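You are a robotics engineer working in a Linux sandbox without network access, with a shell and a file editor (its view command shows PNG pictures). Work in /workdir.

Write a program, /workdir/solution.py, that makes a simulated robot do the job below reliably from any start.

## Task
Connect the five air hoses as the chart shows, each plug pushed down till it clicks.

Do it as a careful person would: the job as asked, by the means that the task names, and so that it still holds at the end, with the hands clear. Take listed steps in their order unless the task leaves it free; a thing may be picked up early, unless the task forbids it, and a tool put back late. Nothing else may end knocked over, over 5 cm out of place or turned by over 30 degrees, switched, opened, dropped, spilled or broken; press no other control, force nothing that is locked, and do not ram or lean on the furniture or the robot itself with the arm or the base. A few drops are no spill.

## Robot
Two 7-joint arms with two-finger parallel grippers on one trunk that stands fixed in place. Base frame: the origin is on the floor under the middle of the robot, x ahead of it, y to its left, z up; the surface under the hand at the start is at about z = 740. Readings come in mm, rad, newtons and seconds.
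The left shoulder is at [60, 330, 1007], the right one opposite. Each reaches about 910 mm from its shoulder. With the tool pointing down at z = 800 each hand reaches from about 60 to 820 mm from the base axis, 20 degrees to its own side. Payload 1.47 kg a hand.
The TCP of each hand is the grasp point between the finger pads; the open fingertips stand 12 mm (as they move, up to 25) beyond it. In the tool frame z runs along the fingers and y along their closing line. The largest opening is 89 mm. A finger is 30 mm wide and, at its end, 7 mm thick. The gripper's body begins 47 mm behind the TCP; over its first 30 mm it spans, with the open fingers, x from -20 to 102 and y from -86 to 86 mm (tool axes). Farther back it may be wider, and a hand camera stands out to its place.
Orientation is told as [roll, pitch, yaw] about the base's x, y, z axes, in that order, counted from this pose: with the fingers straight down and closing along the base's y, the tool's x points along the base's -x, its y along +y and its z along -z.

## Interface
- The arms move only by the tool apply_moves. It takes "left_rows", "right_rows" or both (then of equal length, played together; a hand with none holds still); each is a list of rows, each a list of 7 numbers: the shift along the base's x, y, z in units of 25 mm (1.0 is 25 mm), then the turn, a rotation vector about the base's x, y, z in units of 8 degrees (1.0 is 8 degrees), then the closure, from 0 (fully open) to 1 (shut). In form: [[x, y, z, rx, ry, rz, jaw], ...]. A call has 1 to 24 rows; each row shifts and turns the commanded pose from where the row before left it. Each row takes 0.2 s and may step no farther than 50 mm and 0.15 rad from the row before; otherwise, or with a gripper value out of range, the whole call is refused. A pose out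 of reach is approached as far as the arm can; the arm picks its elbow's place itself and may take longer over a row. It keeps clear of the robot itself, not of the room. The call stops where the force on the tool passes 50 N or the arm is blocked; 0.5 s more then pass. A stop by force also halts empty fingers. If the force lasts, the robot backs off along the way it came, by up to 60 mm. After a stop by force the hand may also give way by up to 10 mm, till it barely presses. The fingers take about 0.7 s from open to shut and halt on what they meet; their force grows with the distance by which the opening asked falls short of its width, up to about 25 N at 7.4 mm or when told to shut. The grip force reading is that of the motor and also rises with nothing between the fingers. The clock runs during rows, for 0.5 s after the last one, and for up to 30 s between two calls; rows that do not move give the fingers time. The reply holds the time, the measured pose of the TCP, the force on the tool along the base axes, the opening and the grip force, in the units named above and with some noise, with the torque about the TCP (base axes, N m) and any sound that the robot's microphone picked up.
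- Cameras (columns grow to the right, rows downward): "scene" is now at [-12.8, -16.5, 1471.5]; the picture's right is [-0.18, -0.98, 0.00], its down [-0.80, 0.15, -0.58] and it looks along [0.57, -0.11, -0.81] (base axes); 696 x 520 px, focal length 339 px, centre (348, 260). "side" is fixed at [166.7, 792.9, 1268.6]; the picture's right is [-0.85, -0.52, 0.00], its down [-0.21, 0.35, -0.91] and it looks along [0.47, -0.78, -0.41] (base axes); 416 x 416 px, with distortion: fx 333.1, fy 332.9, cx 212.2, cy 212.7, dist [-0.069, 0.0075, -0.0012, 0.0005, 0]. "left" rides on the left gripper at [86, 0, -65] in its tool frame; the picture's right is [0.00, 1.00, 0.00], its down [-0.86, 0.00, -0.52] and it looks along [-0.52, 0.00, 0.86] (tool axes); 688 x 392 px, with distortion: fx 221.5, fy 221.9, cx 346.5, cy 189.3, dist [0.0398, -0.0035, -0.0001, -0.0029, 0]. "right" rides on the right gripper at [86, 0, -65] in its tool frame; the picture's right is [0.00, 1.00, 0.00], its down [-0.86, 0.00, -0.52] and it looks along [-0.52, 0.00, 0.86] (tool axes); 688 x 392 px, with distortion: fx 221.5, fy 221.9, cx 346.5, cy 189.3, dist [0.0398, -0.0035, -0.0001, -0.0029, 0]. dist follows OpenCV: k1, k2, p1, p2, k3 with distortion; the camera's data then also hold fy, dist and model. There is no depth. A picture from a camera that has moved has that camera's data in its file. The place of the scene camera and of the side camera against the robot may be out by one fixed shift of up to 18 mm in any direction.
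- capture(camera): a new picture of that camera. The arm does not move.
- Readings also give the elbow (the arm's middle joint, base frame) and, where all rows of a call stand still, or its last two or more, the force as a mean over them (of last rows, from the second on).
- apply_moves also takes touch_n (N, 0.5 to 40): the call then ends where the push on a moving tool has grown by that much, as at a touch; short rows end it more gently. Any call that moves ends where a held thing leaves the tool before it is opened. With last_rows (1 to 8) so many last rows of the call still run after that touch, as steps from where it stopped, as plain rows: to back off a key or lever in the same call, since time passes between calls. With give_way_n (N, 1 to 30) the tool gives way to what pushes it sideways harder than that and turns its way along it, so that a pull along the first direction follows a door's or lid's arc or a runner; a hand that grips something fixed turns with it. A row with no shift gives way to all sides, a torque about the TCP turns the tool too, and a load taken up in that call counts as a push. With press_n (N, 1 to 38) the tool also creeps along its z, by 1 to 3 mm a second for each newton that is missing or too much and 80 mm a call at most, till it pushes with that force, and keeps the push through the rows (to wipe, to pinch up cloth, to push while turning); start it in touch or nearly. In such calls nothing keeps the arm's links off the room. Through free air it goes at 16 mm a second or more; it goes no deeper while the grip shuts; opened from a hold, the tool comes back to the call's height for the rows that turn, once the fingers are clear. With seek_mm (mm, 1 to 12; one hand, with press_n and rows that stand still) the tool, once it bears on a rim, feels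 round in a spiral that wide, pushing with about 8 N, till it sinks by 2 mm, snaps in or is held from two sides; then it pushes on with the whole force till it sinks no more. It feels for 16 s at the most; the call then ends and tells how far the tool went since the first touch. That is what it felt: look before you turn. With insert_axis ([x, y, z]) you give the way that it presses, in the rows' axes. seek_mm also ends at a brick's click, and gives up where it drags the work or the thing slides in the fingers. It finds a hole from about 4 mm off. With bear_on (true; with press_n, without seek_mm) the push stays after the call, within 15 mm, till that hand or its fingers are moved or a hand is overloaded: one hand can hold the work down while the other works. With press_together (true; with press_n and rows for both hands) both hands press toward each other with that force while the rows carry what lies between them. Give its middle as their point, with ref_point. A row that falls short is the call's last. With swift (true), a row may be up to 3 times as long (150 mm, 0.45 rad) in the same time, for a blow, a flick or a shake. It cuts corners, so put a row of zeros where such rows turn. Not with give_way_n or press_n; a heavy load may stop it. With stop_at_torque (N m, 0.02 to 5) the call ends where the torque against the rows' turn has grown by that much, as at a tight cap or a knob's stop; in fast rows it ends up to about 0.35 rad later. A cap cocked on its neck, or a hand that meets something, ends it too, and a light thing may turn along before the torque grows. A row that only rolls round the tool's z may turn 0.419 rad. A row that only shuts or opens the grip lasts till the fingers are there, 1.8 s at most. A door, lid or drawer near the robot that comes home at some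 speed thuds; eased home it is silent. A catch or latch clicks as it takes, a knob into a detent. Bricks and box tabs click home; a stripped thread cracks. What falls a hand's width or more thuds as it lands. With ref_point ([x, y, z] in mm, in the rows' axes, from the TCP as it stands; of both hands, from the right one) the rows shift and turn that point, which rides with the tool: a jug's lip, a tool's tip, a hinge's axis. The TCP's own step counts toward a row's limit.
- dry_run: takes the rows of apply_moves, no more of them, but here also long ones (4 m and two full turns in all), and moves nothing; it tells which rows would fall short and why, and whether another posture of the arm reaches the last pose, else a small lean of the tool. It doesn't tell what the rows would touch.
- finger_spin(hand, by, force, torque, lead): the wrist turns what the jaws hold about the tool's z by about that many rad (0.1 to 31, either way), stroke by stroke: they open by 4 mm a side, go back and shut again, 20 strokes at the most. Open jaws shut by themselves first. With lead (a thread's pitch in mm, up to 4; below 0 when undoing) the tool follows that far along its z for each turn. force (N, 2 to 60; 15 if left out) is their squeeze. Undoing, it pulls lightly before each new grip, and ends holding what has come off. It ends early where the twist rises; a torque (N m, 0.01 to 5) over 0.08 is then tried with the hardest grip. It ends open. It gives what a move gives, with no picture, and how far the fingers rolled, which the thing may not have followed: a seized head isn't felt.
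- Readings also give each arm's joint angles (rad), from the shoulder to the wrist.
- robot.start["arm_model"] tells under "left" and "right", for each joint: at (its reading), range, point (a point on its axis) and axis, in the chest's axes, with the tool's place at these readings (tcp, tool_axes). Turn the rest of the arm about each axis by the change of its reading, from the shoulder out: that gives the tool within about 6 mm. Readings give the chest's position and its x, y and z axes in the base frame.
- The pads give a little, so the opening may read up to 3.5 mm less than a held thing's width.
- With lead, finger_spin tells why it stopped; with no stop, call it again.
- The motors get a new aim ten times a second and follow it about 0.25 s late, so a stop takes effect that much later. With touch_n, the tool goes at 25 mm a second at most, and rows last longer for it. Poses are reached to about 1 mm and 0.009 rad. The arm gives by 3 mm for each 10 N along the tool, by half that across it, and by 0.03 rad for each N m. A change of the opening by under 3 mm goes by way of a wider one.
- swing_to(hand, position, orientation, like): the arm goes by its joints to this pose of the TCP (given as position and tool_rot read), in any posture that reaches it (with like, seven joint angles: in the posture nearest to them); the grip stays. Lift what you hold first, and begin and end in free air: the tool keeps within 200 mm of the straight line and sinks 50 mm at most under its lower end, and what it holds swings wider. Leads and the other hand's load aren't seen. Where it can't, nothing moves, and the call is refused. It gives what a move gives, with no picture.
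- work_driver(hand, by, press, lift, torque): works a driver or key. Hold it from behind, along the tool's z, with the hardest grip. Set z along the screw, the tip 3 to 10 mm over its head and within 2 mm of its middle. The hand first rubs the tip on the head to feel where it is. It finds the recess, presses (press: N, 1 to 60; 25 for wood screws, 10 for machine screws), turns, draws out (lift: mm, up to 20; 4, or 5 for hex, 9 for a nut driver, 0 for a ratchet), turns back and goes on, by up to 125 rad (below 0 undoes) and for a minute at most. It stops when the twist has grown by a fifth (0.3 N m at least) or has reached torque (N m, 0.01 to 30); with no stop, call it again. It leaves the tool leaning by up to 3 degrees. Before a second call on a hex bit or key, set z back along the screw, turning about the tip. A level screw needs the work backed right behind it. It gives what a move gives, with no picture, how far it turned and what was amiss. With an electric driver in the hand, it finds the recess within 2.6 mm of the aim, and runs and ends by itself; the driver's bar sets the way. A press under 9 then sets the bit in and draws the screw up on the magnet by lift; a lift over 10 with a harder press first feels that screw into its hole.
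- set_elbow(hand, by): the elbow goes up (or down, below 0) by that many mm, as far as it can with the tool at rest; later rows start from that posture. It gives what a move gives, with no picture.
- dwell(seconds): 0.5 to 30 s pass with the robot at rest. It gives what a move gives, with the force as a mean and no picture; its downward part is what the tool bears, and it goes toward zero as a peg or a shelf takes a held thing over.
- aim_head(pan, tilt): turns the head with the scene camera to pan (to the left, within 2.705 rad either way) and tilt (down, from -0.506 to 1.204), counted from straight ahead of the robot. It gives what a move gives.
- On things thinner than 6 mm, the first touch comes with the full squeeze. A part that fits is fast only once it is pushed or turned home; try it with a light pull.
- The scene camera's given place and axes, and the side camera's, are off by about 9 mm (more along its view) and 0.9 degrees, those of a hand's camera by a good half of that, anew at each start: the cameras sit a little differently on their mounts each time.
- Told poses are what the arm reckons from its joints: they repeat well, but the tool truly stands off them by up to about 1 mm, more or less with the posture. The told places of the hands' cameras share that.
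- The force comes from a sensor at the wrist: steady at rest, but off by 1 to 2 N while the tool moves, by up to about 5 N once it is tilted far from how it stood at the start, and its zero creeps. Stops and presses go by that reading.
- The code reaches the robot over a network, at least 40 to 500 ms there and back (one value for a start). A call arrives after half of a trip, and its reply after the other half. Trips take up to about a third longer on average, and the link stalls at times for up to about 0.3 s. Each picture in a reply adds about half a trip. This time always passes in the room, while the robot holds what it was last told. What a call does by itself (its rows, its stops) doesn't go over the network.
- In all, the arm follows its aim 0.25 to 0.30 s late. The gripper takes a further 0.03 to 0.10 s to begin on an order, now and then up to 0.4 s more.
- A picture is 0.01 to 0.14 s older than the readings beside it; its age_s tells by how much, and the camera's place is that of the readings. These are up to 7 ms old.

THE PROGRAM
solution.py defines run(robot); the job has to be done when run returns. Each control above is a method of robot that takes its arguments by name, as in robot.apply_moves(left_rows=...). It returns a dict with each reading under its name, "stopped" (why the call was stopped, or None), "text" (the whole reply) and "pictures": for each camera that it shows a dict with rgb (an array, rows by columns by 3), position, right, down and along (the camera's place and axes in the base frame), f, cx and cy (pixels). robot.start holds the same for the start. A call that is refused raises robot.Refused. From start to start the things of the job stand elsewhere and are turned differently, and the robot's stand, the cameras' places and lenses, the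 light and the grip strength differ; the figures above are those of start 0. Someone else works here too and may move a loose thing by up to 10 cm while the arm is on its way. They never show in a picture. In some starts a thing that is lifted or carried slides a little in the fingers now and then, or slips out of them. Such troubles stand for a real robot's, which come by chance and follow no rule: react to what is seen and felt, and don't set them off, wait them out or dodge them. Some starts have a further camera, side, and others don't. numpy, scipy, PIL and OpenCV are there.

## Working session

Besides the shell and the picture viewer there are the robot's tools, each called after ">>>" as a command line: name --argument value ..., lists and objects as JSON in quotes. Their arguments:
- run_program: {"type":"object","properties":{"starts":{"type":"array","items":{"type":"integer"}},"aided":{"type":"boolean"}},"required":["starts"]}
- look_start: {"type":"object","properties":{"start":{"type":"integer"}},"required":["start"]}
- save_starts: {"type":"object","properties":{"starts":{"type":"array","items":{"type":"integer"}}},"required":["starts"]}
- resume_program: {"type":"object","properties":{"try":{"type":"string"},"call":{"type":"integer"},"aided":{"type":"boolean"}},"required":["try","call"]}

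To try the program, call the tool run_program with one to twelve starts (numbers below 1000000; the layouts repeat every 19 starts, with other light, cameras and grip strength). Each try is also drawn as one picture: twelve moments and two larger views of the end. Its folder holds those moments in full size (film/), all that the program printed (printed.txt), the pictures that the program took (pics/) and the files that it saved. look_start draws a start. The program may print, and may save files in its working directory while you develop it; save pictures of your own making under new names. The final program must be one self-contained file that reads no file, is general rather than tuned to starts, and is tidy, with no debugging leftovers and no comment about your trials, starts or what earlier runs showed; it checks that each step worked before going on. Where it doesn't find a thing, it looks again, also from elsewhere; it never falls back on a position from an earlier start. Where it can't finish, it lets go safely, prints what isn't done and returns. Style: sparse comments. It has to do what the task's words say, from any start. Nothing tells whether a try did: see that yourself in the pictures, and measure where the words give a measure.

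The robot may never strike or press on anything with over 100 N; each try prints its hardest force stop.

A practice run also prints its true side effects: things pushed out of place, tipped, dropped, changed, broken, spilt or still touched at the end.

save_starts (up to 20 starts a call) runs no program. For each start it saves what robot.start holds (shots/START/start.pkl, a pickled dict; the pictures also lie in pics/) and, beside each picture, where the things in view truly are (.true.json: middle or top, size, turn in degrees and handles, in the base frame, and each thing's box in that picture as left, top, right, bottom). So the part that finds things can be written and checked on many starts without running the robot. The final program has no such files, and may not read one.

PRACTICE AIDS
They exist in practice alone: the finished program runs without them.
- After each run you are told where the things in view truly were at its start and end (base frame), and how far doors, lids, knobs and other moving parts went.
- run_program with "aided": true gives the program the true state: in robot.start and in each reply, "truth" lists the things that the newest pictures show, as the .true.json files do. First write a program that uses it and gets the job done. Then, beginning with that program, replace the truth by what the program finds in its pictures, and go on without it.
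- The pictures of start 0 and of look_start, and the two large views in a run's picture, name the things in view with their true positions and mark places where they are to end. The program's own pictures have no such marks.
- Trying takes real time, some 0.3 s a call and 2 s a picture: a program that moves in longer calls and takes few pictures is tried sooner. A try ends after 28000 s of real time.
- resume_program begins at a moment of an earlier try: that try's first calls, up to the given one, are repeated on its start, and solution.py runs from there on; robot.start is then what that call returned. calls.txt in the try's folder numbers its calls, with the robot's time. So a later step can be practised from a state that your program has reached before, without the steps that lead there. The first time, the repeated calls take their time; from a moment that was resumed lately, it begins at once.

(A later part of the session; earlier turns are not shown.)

```bash
cd /workdir && grep -n "def in_order" -A14 src/*.py; cat S; cat V; ./S 020 760 270 420 200 | sed 's/ err 999//g' | head -90
```

```text
src/i_plan.py:86:def in_order(hoses, bench):
src/i_plan.py-87-    """The order in which the hoses that already stand are least in the way of the hand and the next hose."""
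src/i_plan.py-88-    arches = {hose: arch(*(bench.sockets[s] for s in hose.sockets)) for hose in hoses}
src/i_plan.py-89-    cost = {}
src/i_plan.py-90-    for name, place in bench.sockets.items():
src/i_plan.py-91-        poses = [hand_pose(upright(place, 12, lean)) for lean in bench.leans]
src/i_plan.py-92-        cost[name] = {hose: np.array([crowding(arches[hose], *pose, 12) for pose in poses]) for hose in hoses}
src/i_plan.py-93-        cost[name][None] = [bench.hindrance(*pose) for pose in poses] + abs(bench.leans - bench.front) / 10
src/i_plan.py-94-    climb = {(a, b): max(0, arches[a][:, 2].max() - arches[b][:, 2].max())
src/i_plan.py-95-             * (0.5 if norm(arches[a][:, None, :2] - arches[b][:, :2]).min() < 10 else 0.1)
src/i_plan.py-96-             for a in hoses for b in hoses}
src/i_plan.py-97-
src/i_plan.py-98-    def total(order):
src/i_plan.py-99-        reach = [sum(cost[name][before] for before in (None, *order[:i])).min()
src/i_plan.py-100-                 for i, hose in enumerate(order) for name in hose.sockets]
#!/bin/bash
# S run start from to : summary
./L $1 $2 $3 $4 | grep -v '^[0-9]\|^ \|^> take\|^> push\|^> find\|^> lying\|^> holds' | sed -E 's/Plug\(\[([-0-9]+)\.[0-9],([-0-9]+)\.[0-9],([0-9]+)\.[0-9]\] way ([-0-9]+) dip ([-0-9]+) m 0/(\1,\2,\3 w\4 d\5 m/g; s/ tail .*//; s/ held .*//; s/(PLAN \w)\w+/\1/' | cut -c1-${5:-170}
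#!/bin/bash
# V run start cols scale calls... (nearest saved view at or after each call)
d=$(printf "%03d_start%s" $1 $2); c=$3; s=$4; shift 4; L=""
for n in "$@"; do L="$L $(ls runs/$d | grep -E '^v[0-9]+.pkl' | sed 's/v0*//; s/.pkl//' | sort -n | awk -v n=$n '$1>=n{print; exit}')"; done
python3 show.py $d $c $s $L
< take (559,272,748 w88 d1 m.91)
> seat 279
< seat True
< find_ends (595,24,754 w166 d29 m.94)
NOPLAN 9.00 130
> shift 295 white['IN']
PLAN l Pinch (-58, 0) (595,24,754 w166 d29 m.94) cost 147.21 147.21 [[553,-5,824,226,57],[553,-5,813,226,57]]
! PRINT 303 white hose: the fingers met something beside the plug
< find_ends (595,24,754 w166 d30 m.93)
NOPLAN 9.00 208.00
> shift 311 white['IN']
PLAN l Pinch (-58, 0) (595,24,754 w166 d30 m.93) cost 183.88 183.88 [[553,-6,825,226,57],[553,-6,814,226,57]]
! PRINT 319 white hose: the fingers met something beside the plug
< find_ends (595,24,754 w166 d29 m.94)
NOPLAN 9.00 332.80
> shift 327 white['IN']
PLAN l Pinch (-58, 0) (595,24,754 w166 d29 m.94) cost 241.18 241.18 [[553,-5,825,226,57],[553,-5,813,226,57]]
! PRINT 335 white hose: the fingers met something beside the plug
< find_ends (595,24,754 w166 d28 m.94)
NOPLAN 9.00 532.48
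> shift 343 white['IN']
PLAN l Pinch (-58, 0) (595,24,754 w166 d28 m.94) cost 344.38 344.38 [[554,-5,823,226,57],[554,-5,812,226,57]]
! PRINT 351 white hose: the fingers met something beside the plug
< find_ends (595,24,754 w166 d30 m.93)
NOPLAN 9.00 851.97
> shift 359 white['IN']
PLAN l Pinch (-58, 0) (595,24,754 w166 d30 m.93) cost 362.96 362.96 [[553,-6,825,226,57],[553,-6,814,226,57]]
! PRINT 367 white hose: the fingers met something beside the plug
< find_ends (595,24,754 w166 d29 m.94)
NOPLAN 9.00 1363.15
> shift 375 white['IN']
PLAN l Pinch (-58, 0) (595,24,754 w166 d29 m.94) cost 453.43 453.43 [[553,-5,823,226,57],[553,-5,813,226,57]]
! PRINT 383 white hose: the fingers met something beside the plug
< find_ends (595,24,753 w165 d28 m.94)
NOPLAN 9.00 2181.04
> shift 391 white['IN']
PLAN l Pinch (-58, 0) (595,24,753 w165 d28 m.94) cost 542.38 542.38 [[554,-5,822,226,57],[554,-5,812,226,57]]
! PRINT 399 white hose: the fingers met something beside the plug
< find_ends (595,24,754 w166 d31 m.93)
NOPLAN 9.00 3489.66
> shift 407 white['IN']
PLAN l Pinch (-58, 0) (595,24,754 w166 d31 m.93) cost 517.06 517.06 [[553,-6,826,226,57],[553,-6,815,226,57]]
! PRINT 415 white hose: the fingers met something beside the plug
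```

View /workdir/runs/020_start760/film.png

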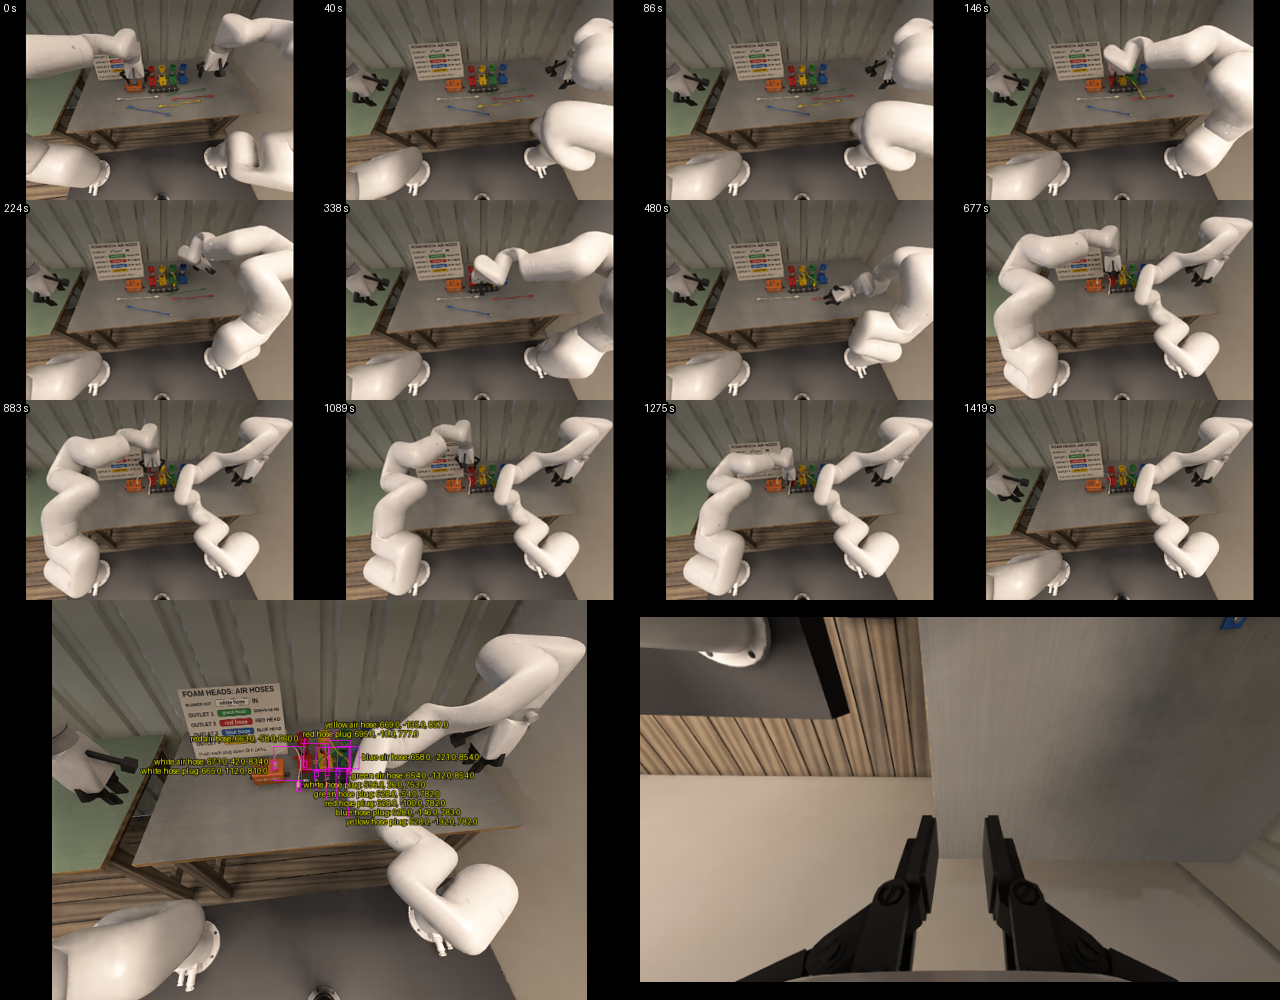

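```bash
cd /workdir && cat src/a_head.py src/c_grip.py src/g_bench.py src/i_plan.py
```

```text
"""Connect the five air hoses as the chart shows.

A plug is taken with the hand leaning along it, so that a quarter turn stands it pin-down
over its socket. Lengths are in mm; poses are (position, rotation matrix) in the base frame.
"""
import itertools

import cv2
import numpy as np
from scipy import ndimage, optimize
from scipy.spatial.transform import Rotation

X, Y, Z = np.eye(3)
DOWN = np.diag([-1.0, 1.0, -1.0])
CIRCLE = np.array([[np.cos(t), np.sin(t)] for t in np.linspace(0, 2 * np.pi, 16, endpoint=False)])
SIDE = {"left": 1.0, "right": -1.0}


class Trouble(Exception):
    """A step did not work."""


def unit(v):
    v = np.asarray(v, float)
    return v / np.linalg.norm(v, axis=-1, keepdims=True)


def norm(v):
    return np.linalg.norm(v, axis=-1)


def spin(rotvec):
    return cv2.Rodrigues(np.asarray(rotvec, float))[0]


def turn(axis, degrees):
    return spin(unit(axis) * np.radians(degrees))


def between(R_from, R_to):
    return Rotation.from_matrix(R_to @ R_from.T).as_rotvec()


def bearing(degrees):
    return turn(Z, degrees) @ X


def heading(v):
    return np.degrees(np.arctan2(v[1], v[0]))


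def wrap(degrees):
    return (degrees + 180) % 360 - 180


def angle(a, b):
    return np.degrees(np.arccos(np.clip(unit(a) @ unit(b), -1, 1)))


def attitude(yaw, pitch):
    return turn(Z, yaw) @ turn(Y, pitch) @ DOWN
def fingertip(width):
    return np.interp(width, [0, 18, 36, 53, 72, 89], [24.2, 25.2, 24.7, 22.4, 18.0, 12.0])


def gripper_boxes(width):
    """The hand as boxes (low corner, high corner) in the tool frame; the fingers come first."""
    y, z = width / 2, fingertip(width)
    finger = [((-15, y, z - 16), (15, y + 7, z)),
              ((-15, y, z - 38), (15, y + 12, z - 16)),
              ((-16, y + 2, z - 58), (16, y + 21, z - 38)),
              ((-15, y + 4, z - 72), (15, y + 32, z - 52)),
              ((-8, 20, -95), (8, 50 + 0.4 * width, -45))]
    mirrored = [((a[0], -b[1], a[2]), (b[0], -a[1], b[2])) for a, b in finger]
    body = [((-22, -42, -80), (28, 42, -47)),
            ((-34, -48, -150), (36, 48, -80)),
            ((-55, -16, -120), (-30, 16, -80)),
            ((36, -7, -125), (62, 7, -95)),
            ((58, -7, -105), (82, 7, -78)),
            ((72, -16, -96), (112, 16, -54)),
            ((-45, -45, -290), (45, 45, -150))]
    return np.array(finger + mirrored + body, float)


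def corners(box):
    return np.array(list(itertools.product(*np.transpose(box))))


def box_distance(points, boxes):
    """Signed distance of each point from the nearest box."""
    q = abs(points[:, None] - boxes.mean(1)) - (boxes[:, 1] - boxes[:, 0]) / 2
    return (norm(np.maximum(q, 0)) + np.minimum(q.max(-1), 0)).min(1)


def skin(boxes, step):
    points = []
    for low, high in boxes:
        lines = [np.linspace(a, b, int(np.ceil((b - a) / step)) + 1) for a, b in zip(low, high)]
        grid = np.array(list(itertools.product(*lines)))
        points.append(grid[((grid == low) | (grid == high)).sum(1) >= 2])
    return np.concatenate(points)


GAPE = 27.0
HAND = np.r_[gripper_boxes(GAPE), [((-15, -GAPE / 2, -10), (15, GAPE / 2, 25))]]
HAND_SKIN = skin(HAND, 20)
def arch(a, b):
    """Points along a hose that stands between two sockets, each with how little it gives way."""
    t = np.linspace(0, 1, 60)[:, None]
    curves = [a + (b - a) * t * t * (3 - 2 * t) + 4 * height * t * (1 - t) * Z for height in range(20, 170, 5)]
    curve = min(curves, key=lambda c: abs(norm(np.diff(c, axis=0)).sum() - 330))
    return np.c_[curve, np.interp(np.minimum(norm(curve - a), norm(curve - b)), [30, 45, 100], [4, 0.6, 0.1])]


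def crowding(points, p, R, margin):
    """How deep weighted points come within margin of the hand."""
    return np.maximum(margin - box_distance((points[:, :3] - p) @ R, HAND), 0) @ points[:, 3]


class Bench:
    """The fixed things, in axes that run from the manifold to the heads, to the left, and up."""

    def __init__(self, sockets):
        self.sockets = sockets
        left = unit((sockets["IN"] - sockets["4"]) * [1, 1, 0])
        self.axes = np.array([np.cross(left, Z), left, Z]).T
        self.origin = np.r_[sockets["2"][:2], TABLE]
        self.front = heading(-self.axes[:, 0])
        self.leans = self.front + np.arange(-60, 61, 10)
        self.arches = {}
        self.boxes = [self.box("2", (-35, 15), (-112, 112), 0), self.box("2", (-22, 2), (-135, 135), -27),
                      self.box("blower", (-48, 55), (-39, 104), 0), self.box("blower", (-10, 24), (-58, 122), -52)]
        for head in HEADS:
            self.boxes += [self.box(head, (-23, 102), (-28, 28), 0), self.box(head, (52, 118), (-31, 31), 98)]

    def local(self, points):
        return (points - self.origin) @ self.axes

    def world(self, *local):
        return self.origin + self.axes @ local

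    def box(self, socket, deep, wide, above):
        u, v, z = self.local(self.sockets[socket])
        return (u + deep[0], v + wide[0], -50), (u + deep[1], v + wide[1], z + above)

    def distance(self, points):
        return box_distance(self.local(np.reshape(points, (-1, 3))), np.array(self.boxes))

    def hides(self, point, eye):
        return self.distance(np.linspace(point, eye, 20)).min() < 0

    def clearance(self, p, R):
        """The gap between the hand and the fixed things; only the fingertips may come near the table."""
        points = p + HAND_SKIN @ R.T
        return min(self.distance(points).min(), points[HAND_SKIN[:, 2] < -20, 2].min() - TABLE - 5)

    def hindrance(self, p, R):
        """A cost for the hand's coming close to the fixed things and the hoses that stand."""
        return 25 * max(0, 3 - self.clearance(p, R)) + sum(crowding(a, p, R, 12) for a in self.arches.values())
SLANT = 33.0
IN_HAND = turn(Y, SLANT) @ np.array([Z, -Y, X]).T
FINGERTIPS = np.r_[corners(HAND[0]), corners(HAND[5])]


def hold(depth):
    """Where in the hand a plug's middle is when the fingertips' corner reaches depth past its axis."""
    return np.array([-15, 0, 25.2]) + IN_HAND @ [7.5, 0, depth]


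def hand_pose(key, held=hold(9), roll=0.0):
    """The hand's pose for a key: a held plug's middle, its pin's heading, and its pin's dip."""
    R = turn(Z, key[3]) @ turn(Y, key[4]) @ turn(X, roll) @ IN_HAND.T
    return key[:3] - R @ held, R


def upright(place, height, lean):
    return np.r_[place + height * Z, lean, 90]


class Grasp:
    """A hold on the back of a plug by the fingertips' corner, which leaves its front free."""

    def __init__(self, plug, roll, skew):
        self.plug, self.style, self.roll = plug, (roll, skew), roll
        axis = turn(Z, skew) @ plug.axis
        self.key = np.r_[plug.middle + 7.5 * (axis - plug.axis), heading(axis), np.degrees(np.arcsin(-axis[2]))]
        for depth in np.arange(12, 5.9, -0.25):
            self.held = hold(depth)
            p, R = self.pick = hand_pose(self.key, self.held, roll)
            self.room = (p + FINGERTIPS @ R.T)[:, 2].min() - TABLE
            if self.room > 0.7:
                break

    def fits(self, width):
        return abs(width - 15.5) < 1.7

    def over(self, distance):
        """The pose from which the fingers come down astride the plug."""
        p, R = self.pick
        return p + R @ unit(R[2] * [1, 0, 1]) * distance, R

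    def lookout(self, aside=0):
        """A pose from which the hand's camera sees the plug between the fingers, or past them."""
        R = self.pick[1]
        return self.plug.middle - R @ ([-42, 85 * aside, 96] if aside else [-37, 0, 65]), R

    def path(self, route):
        """The hand's poses from the pick through the route's keys."""
        keys = np.c_[[self.key, *route], self.roll * (np.arange(len(route) + 1) < 2)]
        keys[:, 3] = np.unwrap(keys[:, 3], period=360)
        poses = []
        for a, b in zip(keys, keys[1:]):
            n = int(np.ceil(max(norm((b - a)[:3]) / 80, norm((b - a)[3:]) / 25, 1)))
            poses += [hand_pose(k, self.held, k[5]) for k in np.linspace(a, b, n + 1)[1:]]
        return poses


class Pinch(Grasp):
    """A hold from straight above on a plug or the hose behind it, to move it out of a tight place."""

    def __init__(self, plug, along, skew):
        self.plug, self.style, self.roll = plug, (along, skew), 0
        self.key = np.r_[plug.middle + along * plug.axis, heading(plug.axis) + skew, 90 - SLANT]
        self.held = (25.2 - min(self.key[2] - TABLE - 1, 10)) * Z
        self.pick = hand_pose(self.key, self.held)

    def fits(self, width):
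        return 1.5 < width < 18


class Hose:
    """What is known of one hose: the sockets that still wait for it, where to look, and holds that failed."""

    def __init__(self, colour, *sockets):
        self.colour, self.sockets = colour, sockets
        self.open = list(sockets)
        self.near = None
        self.failed = []

    def distrust(self, grasp):
        return sum(60 if g.style[0] == grasp.style[0] else 25 for g in self.failed
                   if norm(g.plug.middle - grasp.plug.middle) < 20)


def in_order(hoses, bench):
    """The order in which the hoses that already stand are least in the way of the hand and the next hose."""
    arches = {hose: arch(*(bench.sockets[s] for s in hose.sockets)) for hose in hoses}
    cost = {}
    for name, place in bench.sockets.items():
        poses = [hand_pose(upright(place, 12, lean)) for lean in bench.leans]
        cost[name] = {hose: np.array([crowding(arches[hose], *pose, 12) for pose in poses]) for hose in hoses}
        cost[name][None] = [bench.hindrance(*pose) for pose in poses] + abs(bench.leans - bench.front) / 10
    climb = {(a, b): max(0, arches[a][:, 2].max() - arches[b][:, 2].max())
             * (0.5 if norm(arches[a][:, None, :2] - arches[b][:, :2]).min() < 10 else 0.1)
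             for a in hoses for b in hoses}

    def total(order):
        reach = [sum(cost[name][before] for before in (None, *order[:i])).min()
                 for i, hose in enumerate(order) for name in hose.sockets]
        return sum(reach) + sum(climb[pair] for pair in itertools.combinations(order, 2))

    return min(itertools.permutations(hoses), key=total)


def entries(bench, socket):
    """The best ways in to a socket from in front of the manifold, as (cost, key there, key over the socket)."""
    found = []
    _, v, z = bench.local(socket)
    for lean in bench.leans:
        last = upright(socket, 45, lean)
        cost = abs(lean - bench.front) / 5 + bench.hindrance(*hand_pose(upright(socket, 12, lean)))
        ways = []
        for aside in range(-200, 201, 50):
            gate = upright(bench.world(-75, v + aside, z), 60, lean)
            brushed = np.mean([bench.hindrance(*hand_pose(k)) for k in np.linspace(gate, last, 6)])
            ways.append((cost + brushed + abs(aside) / 20, gate, last))
        found += sorted(ways, key=lambda way: way[0])[:5]
    return found


def trail(tail, routes):
    """Where each route drags a hose's loose end, and how far it shoves it instead."""
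    tails, shoved = np.full(len(routes), complex(*tail[:2])), 0
    for i in range(routes.shape[1] - 1):
        for keys in np.linspace(routes[:, i], routes[:, i + 1], 14):
            held, way = keys[:, 0] + 1j * keys[:, 1], keys[:, 3]
            reach = np.interp(keys[:, 4], [15, 57, 90], [295, 255, 210]) - 0.9 * (routes[:, -1, 2] - HEAD_TOP - 45)
            gap, towards = np.minimum(abs(tails - held), reach), np.angle(tails - held, deg=True)
            past_hand = way + np.clip((towards - way) % 360, 52, 308)
            tails = held + np.maximum(gap, reach - 45) * np.exp(1j * np.radians(past_hand))
            shoved = shoved + abs(held + gap * np.exp(1j * np.radians(towards)) - tails)
    return np.c_[tails.real, tails.imag, np.full(len(tails), TABLE + 10)], shoved


def routes(bench, hose, grasp, tail, ways_in):
    """Costs, routes and where they leave the other end: best in front of the socket that it is for."""
    socket = bench.sockets[hose.open[0]]
    other = next(bench.sockets[s] for s in hose.sockets if s != hose.open[0])
    lifted = grasp.key + [0, 0, 65, 0, np.clip(60 - grasp.key[4], 0, 15)]
    detours = [bench.world(u, v, 80) for u in (-100, -170, -240) for v in range(-450, 451, 75) if tail is not None]
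    costs, found = [], []
    for cost, gate, last in ways_in:
        turned = np.r_[0, 0, 0, lifted[3] + wrap(gate[3] - lifted[3]) - gate[3], 0]
        for via in [(lifted + gate + turned) / 2] + [np.r_[place, lifted[3], 57] for place in detours]:
            costs.append(cost)
            found.append([lifted, via, gate + turned, last + turned])
    found = np.array(found)
    costs = costs + norm(np.diff(found, axis=1)).sum(1) / 25
    if tail is None:
        taut = np.maximum(norm(found[:, 1:, :2] - other[:2]) - 205, 0).max(1)
        return zip(costs + taut, found, [grasp.plug.middle] * len(found))
    tails, shoved = trail(tail, found)
    goal = bench.front + np.clip(wrap(heading(other - socket) - bench.front), -25, 25)
    astray = wrap(heading((tails - socket).T) - goal)
    cramped = np.maximum(bench.local(tails)[:, 0] + 100, 0)
    return zip(costs + shoved / 4 + astray ** 2 / 40 + cramped, found, tails)


def other_end(plug, ends):
    return next((p.middle for p in ends if p is not plug), plug.middle - 300 * plug.axis)


def blindness(bench, grasp, aside=0):
    p, R = grasp.lookout(aside)
    return 150 * bench.hides(grasp.plug.middle, p + R @ CAMERA)


def best_holds(bench, hose, holds, litter):
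    """The few holds with most room for the hand, each with a cost."""
    costed = [(cost + bench.hindrance(*g.pick) + crowding(litter, *g.pick, 4) + blindness(bench, g) + hose.distrust(g), g)
              for cost, g in holds if bench.clearance(*g.pick) > -1]
    return sorted(costed, key=lambda c: c[0])[:5]


def plans(bench, hose, ends, litter):
    """Ways to bring a loose plug to the hose's next socket, as (cost, grasp, route, where to look next)."""
    ways_in = entries(bench, bench.sockets[hose.open[0]])
    for plug in ends:
        holds = [(abs(roll) / 2 + skew ** 2 / 2, Grasp(plug, roll, skew))
                 for roll in (0, -25, 25, -50, 50, -85, 85) for skew in (0, -5, 5, -10, 10)]
        holds = [(cost, g) for cost, g in holds if g.room > 0.7 or not g.roll]
        tail = other_end(plug, ends) if len(hose.open) == 2 else None
        for cost, grasp in best_holds(bench, hose, holds, litter):
            yield from ((cost + more, grasp, *rest) for more, *rest in routes(bench, hose, grasp, tail, ways_in))


def shifts(bench, hose, ends, litter, sooner):
    """Ways to lay a loose end in the open, its hose off those that come sooner; in the same form as plans."""
    anchors = [bench.sockets[s] for s in hose.sockets if s not in hose.open]

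    def cramped(spot):
        nearest = norm(litter[:, :2] - spot[:2]).min(initial=40)
        return 3 * (40 - nearest) + max(0, 55 - bench.distance(spot)[0])

    def crossing(a, b):
        return 40 - norm(sooner[::4, None, :2] - np.linspace(a, b, 25)[:, :2]).min(initial=40)

    for plug in ends:
        far, places = (anchors + [other_end(plug, ends)])[0], []
        for place in (bench.world(u, v, 10) for u in range(-260, -79, 30) for v in range(-540, 541, 30)):
            way, gap = unit((place - far) * [1, 1, 0]), norm((place - far)[:2])
            cost = cramped(place) + norm(place - plug.middle) / 15 + 100 * (norm(place - plug.middle) < 35)
            if anchors:
                cost += abs(gap - 205) + norm(place - bench.sockets[hose.open[0]]) / 5
            else:
                tail = place - 300 * way
                cost += 2 * max(0, 300 - gap) + cramped(tail) + abs(place[1] + tail[1]) / 8
                cost += 10 * crossing(place, tail) + 2 * crossing(tail, far) + max(0, -230 - bench.local(place)[0])
            places.append((cost, place, way))
        holds = [(abs(along + 4) + 2 * abs(skew), Pinch(plug, along, skew + flip))
                 for along in (-4, 12, -20, -40, -58) for skew in (0, -12, 12) for flip in (0, 180)]
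        for cost, pinch in best_holds(bench, hose, holds, litter):
            for more, place, way in sorted(places, key=lambda p: p[0])[:12]:
                yaw = np.clip(wrap(heading(way) - heading(plug.axis)), -70, 70)
                there = place + turn(Z, yaw) @ (pinch.key[:3] - plug.middle)
                lifted, last = pinch.key + [0, 0, 40, 0, 0], np.r_[there + 35 * Z, pinch.key[3:] + [yaw, 0]]
                yield cost + more, pinch, [lifted, np.r_[there[:2], lifted[2], last[3:]], last], \
                    place - 150 * way * (not anchors)
```

```bash
cd /workdir && ./L 020 760 255 304 f | sed 's/ err 999//g' | cut -c1-260; ./V 20 760 2 1 293 295 298 300
```

```text
  255 ap r 585.90 [613.8,-101.9,808.0] [0.0,-0.58,-0.01] [1.37,0.77,-0.87,2.06,1.18,0.18,2.81] [1.7,-1.1,9.7] w 15.60 h [0.4,-0.0,14.6] T [70.0,-30.0,60.0]
  256 ap r 587.40 [613.8,-101.9,806.4] [-0.0,-0.57,0.0] [1.36,0.78,-0.88,2.05,1.16,0.19,2.81] [0.2,-1.3,14.1] w 15.60 h [0.1,-0.0,12.8] T [30.0,-10.0,10.0] HEARD snap
  257 ap r 589.80 [613.7,-101.5,806.5] [-0.01,-0.56,0.01] [1.38,0.79,-0.9,2.05,1.14,0.22,2.83] [3.6,-0.9,0.7] w 15.60 h [-0.2,0.3,12.8] T [90.0,120.0,50.0]
< seat True
  258 ap r 591.20 [613.1,-101.6,806.3] [-0.0,-0.56,0.01] [1.37,0.78,-0.89,2.05,1.14,0.21,2.83] [1.0,-1.0,0.9] w 27.00 h [-0.8,0.3,12.6] T [110.0,190.0,80.0]
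  259 ap r 594.10 [507.4,-101.8,969.7] [-0.0,-0.56,0.0] [2.21,0.9,-1.79,2.33,1.01,0.71,3.0] [0.7,-0.4,0.8] w 27.00
> find_ends 259 white['blower', 'IN']
  261 ap r 598.10 [380.7,-469.8,1040.9] [-0.0,0.0,-1.57] [0.53,1.75,-2.54,2.08,1.17,2.49,3.06] [0.1,0.1,0.6] w 27.00
  263 ap l 602.90 [576.3,54.6,969.4] [-0.0,0.08,0.0] [0.46,0.46,0.02,1.4,0.03,1.35,-2.67] [0.2,0.0,0.6] w 88.90
  266 ap l 606.00 [576.1,212.0,970.1] [-0.0,0.08,-0.0] [0.25,0.26,-0.04,1.68,0.03,1.28,-2.94] [0.2,-0.1,0.4] w 88.90
< find_ends Plug([561.1,272.4,748.2] way 89 dip -2 m 0.95) Plug([550.5,-39.2,747.7] way -91 dip -0 m 0.95)
> lying_on 267 white['blower', 'IN']
  268 sw l 615.30 [559.1,248.6,969.8] [0.0,1.02,-1.68] [0.64,0.4,-0.1,1.74,-0.85,1.57,2.25] [1.7,0.0,1.2] w 88.90
PLAN left Grasp (0, -5) Plug([561.1,272.4,748.2] way 89 dip -2 m 0.95) cost 84.10 84.10 [[458,273,820,84,57],[553,211,861,150,90],[665,111,846,150,90]] tail [532.5,48.8,750.0]
> take 269 white['blower', 'IN']
  270 ap l 617.90 [469.3,219.6,833.6] [-0.0,1.03,-1.68] [0.72,0.48,-0.04,2.02,-0.8,1.42,2.59] [1.3,0.2,1.3] w 40.30
  272 ap l 620.40 [557.3,233.1,813.4] [-0.0,1.03,-1.68] [0.61,0.69,-0.07,1.74,-0.86,1.4,2.48] [1.5,0.3,1.3] w 40.30
  274 ap l 623.00 [557.5,249.7,797.7] [-0.0,0.97,-1.7] [0.57,0.66,-0.07,1.81,-0.87,1.3,2.48] [1.5,0.1,1.2] w 27.40
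  275 ap l 625.60 [558.5,250.1,766.9] [-0.0,0.97,-1.7] [0.57,0.73,-0.08,1.79,-0.88,1.26,2.52] [1.5,0.3,1.2] w 27.40 8
  276 ap l 627.10 [558.3,250.1,766.9] [-0.0,0.97,-1.7] [0.57,0.73,-0.08,1.79,-0.88,1.26,2.52] [1.6,0.1,1.5] w 16.30
< take Plug([559.7,272.7,748.5] way 88 dip 1 m 0.91) held [-4.1,-0.0,26.5]
  277 ap l 642.40 [593.6,169.5,872.9] [0.0,-0.57,-0.52] [0.34,0.2,0.02,2.29,0.82,0.12,2.18] [-0.4,0.4,0.3] w 16.30 9
  278 ap l 646.40 [650.1,119.5,866.1] [0.0,-0.58,-0.52] [0.46,0.4,-0.08,2.05,0.68,0.15,2.37] [-0.6,0.5,0.3] w 16.30 9
  279 ap l 648.40 [649.2,119.6,852.5] [-0.0,-0.58,-0.52] [0.41,0.42,-0.02,2.05,0.73,0.12,2.31] [-0.7,0.3,0.2] w 16.30 h [-0.7,-0.2,31.9] T [0.0,-50.0,20.0]
> seat 279
  280 ap l 650.50 [649.8,119.6,846.6] [-0.0,-0.58,-0.52] [0.39,0.44,0.0,2.05,0.75,0.1,2.29] [-0.4,0.2,0.9] w 16.30 5 h [-0.1,-0.3,26.0] T [-30.0,-60.0,10.0]  TOUCH
  281 ap l 655.00 [650.2,120.6,838.5] [0.02,-0.6,-0.53] [0.37,0.46,0.04,2.05,0.78,0.05,2.25] [-0.3,-0.1,0.2] w 16.00 8 4 h [0.8,1.0,18.2] T [-20.0,-80.0,0.0]  it sank and bears again, or is held from two sides
> push 281
  282 ap l 656.50 [650.8,120.6,838.9] [0.01,-0.58,-0.53] [0.39,0.46,0.01,2.04,0.76,0.08,2.27] [0.0,1.7,4.3] w 16.00 h [1.1,0.9,18.3] T [-30.0,-130.0,20.0]
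  283 ap l 658.10 [650.9,120.9,838.8] [-0.0,-0.58,-0.52] [0.38,0.46,0.02,2.04,0.77,0.09,2.27] [1.4,2.2,6.8] w 16.00 h [1.1,1.1,18.2] T [-20.0,-250.0,30.0]
  284 ap l 659.60 [650.8,120.5,838.5] [0.0,-0.58,-0.52] [0.38,0.46,0.02,2.04,0.77,0.09,2.27] [0.9,3.0,9.7] w 16.00 h [1.0,0.7,17.9] T [-10.0,-300.0,60.0]
  285 ap l 661.20 [650.3,119.9,837.7] [0.0,-0.58,-0.52] [0.38,0.46,0.02,2.04,0.77,0.09,2.26] [1.7,3.0,12.1] w 16.00 h [0.5,0.1,17.1] T [-10.0,-310.0,70.0]
  286 ap l 662.90 [649.2,120.1,833.3] [0.0,-0.57,-0.52] [0.4,0.47,0.0,2.04,0.76,0.09,2.28] [2.1,3.1,11.1] w 16.00 h [-0.8,0.5,12.5] T [-40.0,-340.0,70.0] HEARD snap
  287 ap l 665.10 [649.4,120.7,833.5] [-0.01,-0.56,-0.53] [0.39,0.47,0.0,2.04,0.76,0.12,2.27] [1.8,1.6,2.1] w 16.00 h [-1.0,0.8,12.6] T [-40.0,-170.0,50.0]
< seat True
  288 ap l 666.60 [648.1,119.7,832.2] [-0.01,-0.55,-0.53] [0.4,0.47,-0.01,2.03,0.75,0.13,2.28] [-0.5,0.5,0.3] w 27.00 h [-2.4,-0.1,11.1] T [-50.0,-50.0,-20.0]
  289 ap l 670.20 [557.8,170.9,969.9] [-0.01,-0.55,-0.52] [0.44,-0.11,-0.15,2.37,0.34,0.36,2.62] [-0.6,0.1,0.3] w 27.00
> find_ends 289 white['IN']
  290 dry left hand would fall short: row 1 (row 1: joint 7 at its end (1 is at the shoulder); short by 17.0 mm and 0.07 rad; another posture of the arm reaches the last pose)
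  291 sw l 677.50 [555.2,-21.4,969.9] [-0.0,0.09,-0.0] [0.54,0.55,0.08,1.27,0.01,1.4,-2.53] [0.1,-0.1,0.8] w 27.00
  294 ap l 680.60 [553.8,139.0,969.5] [-0.0,0.08,0.0] [0.33,0.26,0.03,1.69,0.02,1.27,-2.79] [0.0,0.3,0.6] w 88.90
< find_ends Plug([595.5,24.0,754.0] way 166 dip 29 m 0.94)
> lying_on 295 white['IN']
NOPLAN 9999.00 130
> shift 295 white['IN']
  296 sw l 685.20 [647.6,11.0,969.9] [-0.0,0.0,-0.24] [0.46,0.78,0.06,0.9,-0.04,1.46,-2.87] [-0.1,0.2,0.6] w 88.90
PLAN left Pinch (-58, 0) Plug([595.5,24.0,754.0] way 166 dip 29 m 0.94) cost 147.21 147.21 [[553,-5,824,226,57],[553,-5,813,226,57]] tail [518.0,-41.9,750.0]
> take 297 white['IN']
  298 ap l 688.50 [578.0,115.7,851.7] [-0.0,0.0,-0.24] [0.33,0.43,0.07,1.82,-0.03,0.9,-2.97] [0.0,0.0,0.9] w 39.50
  300 ap l 691.70 [561.6,33.3,820.1] [0.0,-0.0,-0.24] [0.44,0.55,0.11,1.74,-0.08,0.86,-2.8] [0.1,0.0,0.6] w 39.50
  302 ap l 695.60 [651.9,3.1,811.6] [-0.0,0.0,-0.33] [0.44,0.9,0.1,1.16,-0.08,1.09,-2.93] [-0.1,0.1,0.4] w 26.20
  303 ap l 697.90 [653.2,4.2,797.1] [-0.0,0.0,-0.33] [0.44,0.92,0.1,1.16,-0.09,1.06,-2.93] [-0.1,0.3,1.6] w 26.20 8  TOUCH
! PRINT 303 white hose: the fingers met something beside the plug
  304 ap l 699.10 [653.0,3.9,797.2] [-0.0,0.0,-0.33] [0.44,0.92,0.1,1.17,-0.09,1.06,-2.93] [0.3,0.4,1.5] w 26.20
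```

View /workdir/v/a.png

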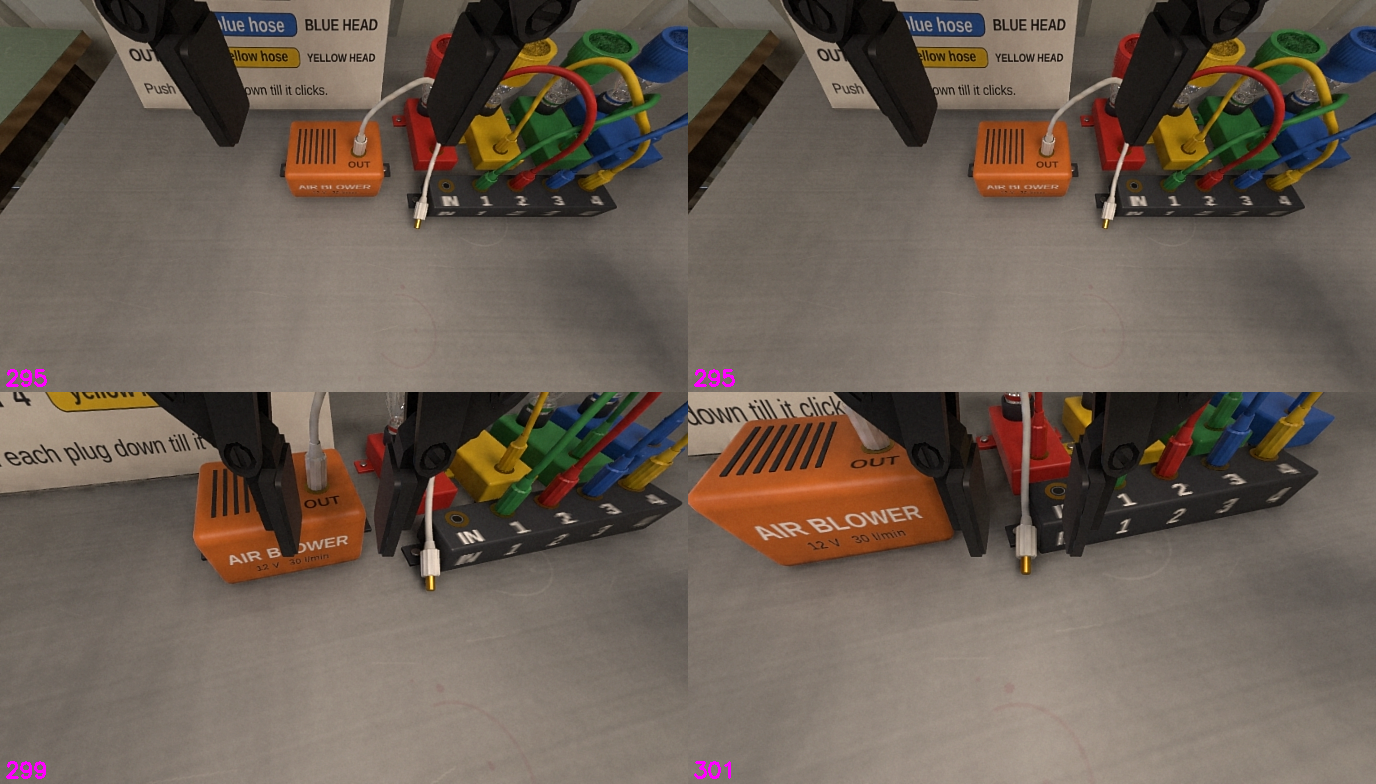

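```bash
cd /workdir && cat tails.py; cat src/d_view.py src/f_plug.py
```

```text
import re,sys,glob,numpy as np,k
from lay import *
from mont import *
from ast import literal_eval as E
b=k.Bench(sockets(16)); ims={c:canvas(16,b,0.72) for c in ('yellow','green','blue','red','white')}
for d in [d for r in sys.argv[1:] for d in sorted(glob.glob(f'runs/{int(r):03d}_*'))]:
    n=int(d.split('start')[1]); off=sockets(16)['2']-sockets(n%19)['2']; plan=None; col=None; fresh=False
    for l in open(d+'/log.txt'):
        if l.startswith('> find_ends'): m=re.search(r'\d+ (\w+)(\[.*\])',l); col=m[1]; two=len(E(m[2]))==2
        if l.startswith('PLAN') and 'Grasp' in l and two: plan=(col,np.array(E(re.search(r'Plug\((\[.*?\])',l)[1])),np.array(E(re.search(r'\[\[.*\]\]',l)[0])),np.array(E(l.split('tail ')[1]))); fresh=True
        if l.startswith('< find_ends') and not two and fresh and plan[0]==col:
            fresh=False; m=re.search(r'Plug\((\[.*?\]) way (\S+) dip (\S+)',l); p=E(m[1])+off; im,px=ims[col]
            cv2.line(im,px(plan[3]+off),px(p),(70,70,70),1)
            cv2.line(im,px(p),px(p-40*k.bearing(float(m[2]))),BGR[col],1); cv2.circle(im,px(p),3,BGR[col],-1)
            cv2.putText(im,f'{n}:{m[3]}',px(p+[-12,10,0]),0,0.33,(0,0,0),1)
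            cv2.circle(im,px(plan[2][-1][:3]+off),4,BGR[col],-1)
mont([i[0][20:260,90:600] for i in ims.values()],2,'v/a.png',1.3)
TABLE = 740.0
HUES = {"red": (0, 13), "orange": (22, 8), "yellow": (44, 17), "green": (135, 42), "blue": (216, 26)}


def ramp(v, zero, one):
    return np.clip((v - zero) / (one - zero), 0, 1)


class View:
    """A picture with its camera; mount is the shift and turn by which the told camera is off."""

    def __init__(self, picture, mount, hand=None, tool=None, width=None):
        self.rgb = np.asarray(picture["rgb"], np.float32)
        self.focal = np.array([picture["f"], picture.get("fy", picture["f"])])
        self.centre = np.array([picture["cx"], picture["cy"]])
        self.dist = np.array(picture.get("dist", np.zeros(5)), float)
        self.told = np.array(picture["position"], float)
        self.told_axes = np.array([picture["right"], picture["down"], picture["along"]]).T
        self.hand, self.tool, self.width = hand, tool, width
        self.correct(mount)

    def correct(self, mount):
        self.eye = self.told + self.told_axes @ mount[:3]
        self.axes = self.told_axes @ spin(mount[3:6])
        self.maps = {}

    def project(self, points):
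        c = (np.asarray(points, float) - self.eye) @ self.axes
        depth = np.maximum(c[..., 2], norm(c[..., :2]) / 2.2 + 1e-6)
        x, y = c[..., 0] / depth, c[..., 1] / depth
        k1, k2, p1, p2, k3 = self.dist
        r = x * x + y * y
        gain = 1 + r * (k1 + r * (k2 + r * k3))
        return np.stack([x * gain + 2 * p1 * x * y + p2 * (r + 2 * x * x),
                         y * gain + 2 * p2 * x * y + p1 * (r + 2 * y * y)], -1) * self.focal + self.centre

    def rays(self, pixels):
        flat = (np.reshape(pixels, (-1, 1, 2)) - self.centre) / self.focal
        flat = cv2.undistortPoints(flat, np.eye(3), self.dist).reshape(-1, 2)
        return unit(np.c_[flat, np.ones(len(flat))] @ self.axes.T)

    def on_level(self, pixels, z):
        rays = self.rays(pixels)
        return self.eye + rays * ((z - self.eye[2]) / np.minimum(rays[:, 2], -1e-3))[:, None]

    @staticmethod
    def read(image, pixels):
        pixels = np.asarray(pixels, np.float32)
        flat = pixels.reshape(-1, 2)
        padded = np.r_[flat, np.zeros((256 - len(flat) % 256, 2), np.float32)].reshape(-1, 256, 2)
        values = cv2.remap(image, padded, None, cv2.INTER_LINEAR)
        return values.reshape(-1, *image.shape[2:])[:len(flat)].reshape(pixels.shape[:-1] + image.shape[2:])

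    def at(self, name, points):
        return self.read(self[name], self.project(points))

    def __getitem__(self, name):
        if name not in self.maps:
            made = self._coloured(name) if name in HUES else getattr(self, "_" + name)()
            self.maps[name] = made.astype(np.float32)
        return self.maps[name]

    def outline(self, solids):
        mask = np.zeros(self.rgb.shape[:2], np.uint8)
        for points in solids:
            cv2.fillConvexPoly(mask, cv2.convexHull(np.rint(self.project(points)).astype(np.int32)), 1)
        return mask

    def _clear(self):
        """Where the camera's own hand does not hide the room."""
        if self.tool is None:
            return np.ones(self.rgb.shape[:2])
        p, R = self.tool
        return 1 - self.outline(p + corners(box) @ R.T for box in gripper_boxes(self.width)[:11])

    def _balanced(self):
        """The picture scaled so that the grey surroundings come out at 1."""
        smooth = cv2.GaussianBlur(self.rgb, (0, 0), 0.6)
        some = smooth[::4, ::4][self["clear"][::4, ::4] > 0]
        top = some.max(1)
        grey = some[(top > 40) & (some.min(1) > 0.62 * top)]
        if len(grey) < 100:
            return smooth / 110
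        level = grey.mean(1, keepdims=True)
        return smooth / (np.median(grey / level, 0) * np.median(level))

    def _hsv(self):
        return cv2.cvtColor(self["balanced"], cv2.COLOR_RGB2HSV)

    def _coloured(self, name):
        hue, saturation, value = cv2.split(self["hsv"])
        middle, spread = HUES[name]
        return (ramp(abs(wrap(hue - middle)), spread + 3, spread - 3) * ramp(saturation, 0.2, 0.55)
                * ramp(saturation * value, 0.05, 0.12))

    def _white(self):
        """Narrow grey things that are brighter than the table around them."""
        level, grey = self["balanced"].min(2), ramp(self["hsv"][..., 1], 0.3, 0.2)
        plain = cv2.erode(np.float32(grey * self["clear"] * (level > 0.5) > 0.5), np.ones((7, 7)))
        table = plain * (level < 1.3)
        smooth = (cv2.blur(level * table, (91, 91)) + 0.01) / (cv2.blur(table, (91, 91)) + 0.01)
        filled = cv2.morphologyEx(np.where(plain > 0, level, smooth), cv2.MORPH_CLOSE, np.ones((5, 5)))
        around = cv2.morphologyEx(filled, cv2.MORPH_OPEN, cv2.getStructuringElement(cv2.MORPH_ELLIPSE, (43, 43)))
        return ramp(level / np.maximum(around, 0.9 * smooth), 1.08, 1.33) * grey

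    def _dark(self):
        return ramp(self["hsv"][..., 2], 0.8, 0.55)
COLOURS = HEADS + ["white"]
# Stretches along a plug's axis from the middle of its body, as (from, radius, to, radius).
PIN, BODY, COLLAR, STUB = (12, 3.7, 25, 3.4), (-12, 7.9, 12, 7.9), (-20, 3.8, -12, 5.5), (-33, 3.0, -20, 3.0)


class Plug:
    """The middle of a plug's body, the way its pin points, and how well that matches the pictures."""

    def __init__(self, middle, axis, match=0.0):
        self.middle, self.axis, self.match = np.array(middle, float), unit(axis), match

    def across(self):
        side = unit(np.cross(Z if abs(self.axis[2]) < 0.95 else X, self.axis))
        return np.array([side, np.cross(self.axis, side)])

    def solid(self, part, grow=0.0):
        ring = CIRCLE @ self.across()
        return self.middle + np.r_[(part[0] - grow) * self.axis + (part[1] + grow) * ring,
                                   (part[2] + grow) * self.axis + (part[3] + grow) * ring]

    def lowest(self):
        return np.r_[self.solid(PIN), self.solid(BODY)][:, 2].min()

    def nudged(self, x):
        return Plug(self.middle + x[:3], self.axis + x[3:] @ self.across() / 20)


def plug_layers(view, colour):
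    """Per pixel: looks like the hose, looks like brass, and is not hidden by anything else."""
    if ("plug", colour) not in view.maps:
        others = sum(view[c] for c in COLOURS if c not in (colour, "yellow"))
        free = view["clear"] * (1 - cv2.dilate(np.clip(others, 0, 1), None))
        view.maps["plug", colour] = np.dstack([view[colour], view["yellow"], free])
    return view.maps["plug", colour]


class Window:
    """The part of one picture around a plug, to compare with a drawing of it."""

    def __init__(self, view, colour, plug):
        self.view, self.alike = view, colour == "yellow"
        near = view.outline([plug.solid((-20, 8, 32 if self.alike else 24, 6), 7)])
        x, y, w, h = cv2.boundingRect(near)
        self.origin, self.size = np.array([x, y]), (w, h)
        layers = plug_layers(view, colour)[y:y + h, x:x + w]
        self.seen = layers[..., :2].copy()
        body = view.outline([plug.solid(BODY)])[y:y + h, x:x + w] > 0
        if colour == "white" and body.any():
            level = view["balanced"][y:y + h, x:x + w].min(2)
            self.seen[..., 0] *= ramp(level / (np.percentile(level[body], 75) + 1e-3), 0.5, 0.68)
        front = view.outline([plug.solid(PIN, 6)])
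        self.weight = np.dstack([near, near * front * (not self.alike)])[y:y + h, x:x + w] * layers[..., 2:]
        self.useful = view.at("clear", plug.middle + np.outer([-14, -7, 0, 7, 14, 22], plug.axis)).mean() > 0.8

    def draw(self, plug):
        w, h = self.size
        body, pin = np.zeros((2, 4 * h, 4 * w), np.uint8)
        for part in (PIN, BODY, COLLAR, STUB):
            pixels = ((self.view.project(plug.solid(part)) - self.origin + 0.5) * 4 - 0.5) * 16
            cv2.fillConvexPoly(pin if part is PIN and not self.alike else body,
                               cv2.convexHull(np.rint(pixels).astype(np.int32)), 255, cv2.LINE_8, 4)
        if (self.view.eye - plug.middle) @ plug.axis > PIN[0]:
            body = cv2.subtract(body, pin)
        else:
            pin = cv2.subtract(pin, body)
        small = cv2.resize(cv2.merge([body, pin]), self.size, interpolation=cv2.INTER_AREA)
        return cv2.GaussianBlur(small / np.float32(255), (0, 0), 0.7)

    def difference(self, plug, blur):
        return cv2.GaussianBlur((self.draw(plug) - self.seen) * self.weight, (0, 0), blur).ravel()

    def match(self, plug):
        drawn, seen = self.draw(plug) * self.weight, self.seen * self.weight
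        return 2 * (drawn * seen).sum() / ((drawn ** 2).sum() + (seen ** 2).sum() + 1)


def fit_plug(views, colour, plug):
    """Move a guessed plug till its outline fits in all views."""
    first = plug

    def resting(p):
        gap = p.lowest() - TABLE
        return [2 * min(gap, 0) + 1.5 * np.tanh(gap / 2), *(0.03 * (p.middle - first.middle)), *(p.axis - first.axis)]

    for blur in (2.0, 1.0, 0.7):
        windows = [w for w in (Window(v, colour, plug) for v in views) if w.useful]
        if len(windows) < 2:
            return Plug(plug.middle, plug.axis)

        def residual(p):
            return np.concatenate([w.difference(p, blur) for w in windows] + [resting(p)])

        r = residual(plug)
        for _ in range(4):
            J = np.transpose([residual(plug.nudged(d)) - residual(plug.nudged(-d)) for d in 0.7 * np.eye(5)]) / 1.4
            step = -np.linalg.solve(J.T @ J + 0.01 * np.eye(5), J.T @ r)
            trials = [plug.nudged(step * k * min(1, 6 / (norm(step) + 1e-9))) for k in (0, 0.4, 1)]
            plug, r = min(((p, residual(p)) for p in trials), key=lambda t: t[1] @ t[1])
            if norm(step) < 0.1 or plug is trials[0]:
                break
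    plug.match = np.mean([w.match(plug) for w in windows])
    return plug


def fits(views, colour, guess):
    """Fits of a plug, the best first; a yellow one, whose pin looks like its hose, is tried both ways round."""
    ways = (1, -1) if colour == "yellow" else (1,)
    return sorted((fit_plug(views, colour, Plug(guess.middle, w * guess.axis)) for w in ways), key=lambda p: -p.match)


def likely_axis(views, colour, middle):
    """The way a plug at middle would point, by a few telling spots around it."""
    axes = np.array([turn(Z, h) @ turn(Y, dip) @ X for dip in (0, 18, 40, 70, -20) for h in range(0, 360, 10)])
    spots = [(s, w, 0, 1.0) for s in (-8, 0, 8) for w in (-5, 5)] + [(s, 0, 0, 1.0) for s in (-17, -24, -31)]
    spots += [(s, w, 0, -0.7) for s, v in ((-20, 9), (-6, 12), (6, 12), (18, 8)) for w in (-v, v)]
    spots += [(16, 0, 1, 1.5), (20, 0, 1, 1.5), (31, 0, 0, -1.5), (37, 0, 0, -1.0)]
    along, aside, layer, weight = np.transpose(spots)
    score = 0
    for view in views:
        side = unit(np.cross(axes, view.eye - middle))
        points = middle + axes[:, None] * along[:, None] + side[:, None] * aside[:, None]
        seen = view.read(plug_layers(view, colour), view.project(points))
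        score = score + ((np.where(layer > 0, seen[..., 1], seen[..., 0]) - 0.5) * seen[..., 2]) @ weight
    score = score / len(views) - abs(axes[:, 2])
    return Plug(middle, axes[score.argmax()], score.max())


def lies_over(view, upper, lower, grid, zone):
    """Whether the hose of the upper colour cuts the picture of the lower one in two."""
    pieces, _ = ndimage.label(view.at(lower, grid) * view.at("clear", grid) * zone > 0.45, np.ones((3, 3)))
    large = 1 + np.flatnonzero(np.bincount(pieces.ravel())[1:] > 100)
    gaps = sum(ndimage.distance_transform_edt(pieces != i) < 11 for i in large) > 1
    return (gaps * view.at(upper, grid)).sum() > 20


def find_plugs(views, colour, middle, allowed, most):
    """The plugs of one colour about middle, the best match first."""
    step, grids, blobs = 2.5, [], []
    for height in (8, 14, 21, 29, 38, 50, 66):
        grid = level_grid(middle, 180, 320, TABLE + height, step)
        seen = [v.read(plug_layers(v, colour), v.project(grid)) for v in views]
        paint = sum(s[..., 0] * s[..., 2] for s in seen) / np.maximum(sum(s[..., 2] for s in seen), 0.7)
        grids.append(grid)
        blobs.append(ring_mean(paint ** 2, 0, 8, step) - ring_mean(paint, 15, 19, step) - height / 400)
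    grids, blobs = np.array(grids), np.array(blobs)
    peaks = (blobs == ndimage.maximum_filter(blobs, (3, 7, 7))) & (blobs > 0.3)
    places = [p for p in grids[peaks][np.argsort(-blobs[peaks])] if allowed(p)]
    guesses = sorted((likely_axis(views, colour, p) for p in places[:20]), key=lambda p: -p.match)
    tried, plugs = [], []
    for guess in guesses:
        if len(tried) < most + 2 and all(norm(guess.middle - p.middle) > 14 for p in tried):
            found = fits(views, colour, guess)
            tried.append(found[0] if found[-1].match else found[-1])
    for plug in sorted(tried, key=lambda p: -p.match):
        if plug.match > 0.8 and allowed(plug.middle) and all(norm(plug.middle - p.middle) > 25 for p in plugs):
            plugs.append(plug)
    return plugs[:most]
```

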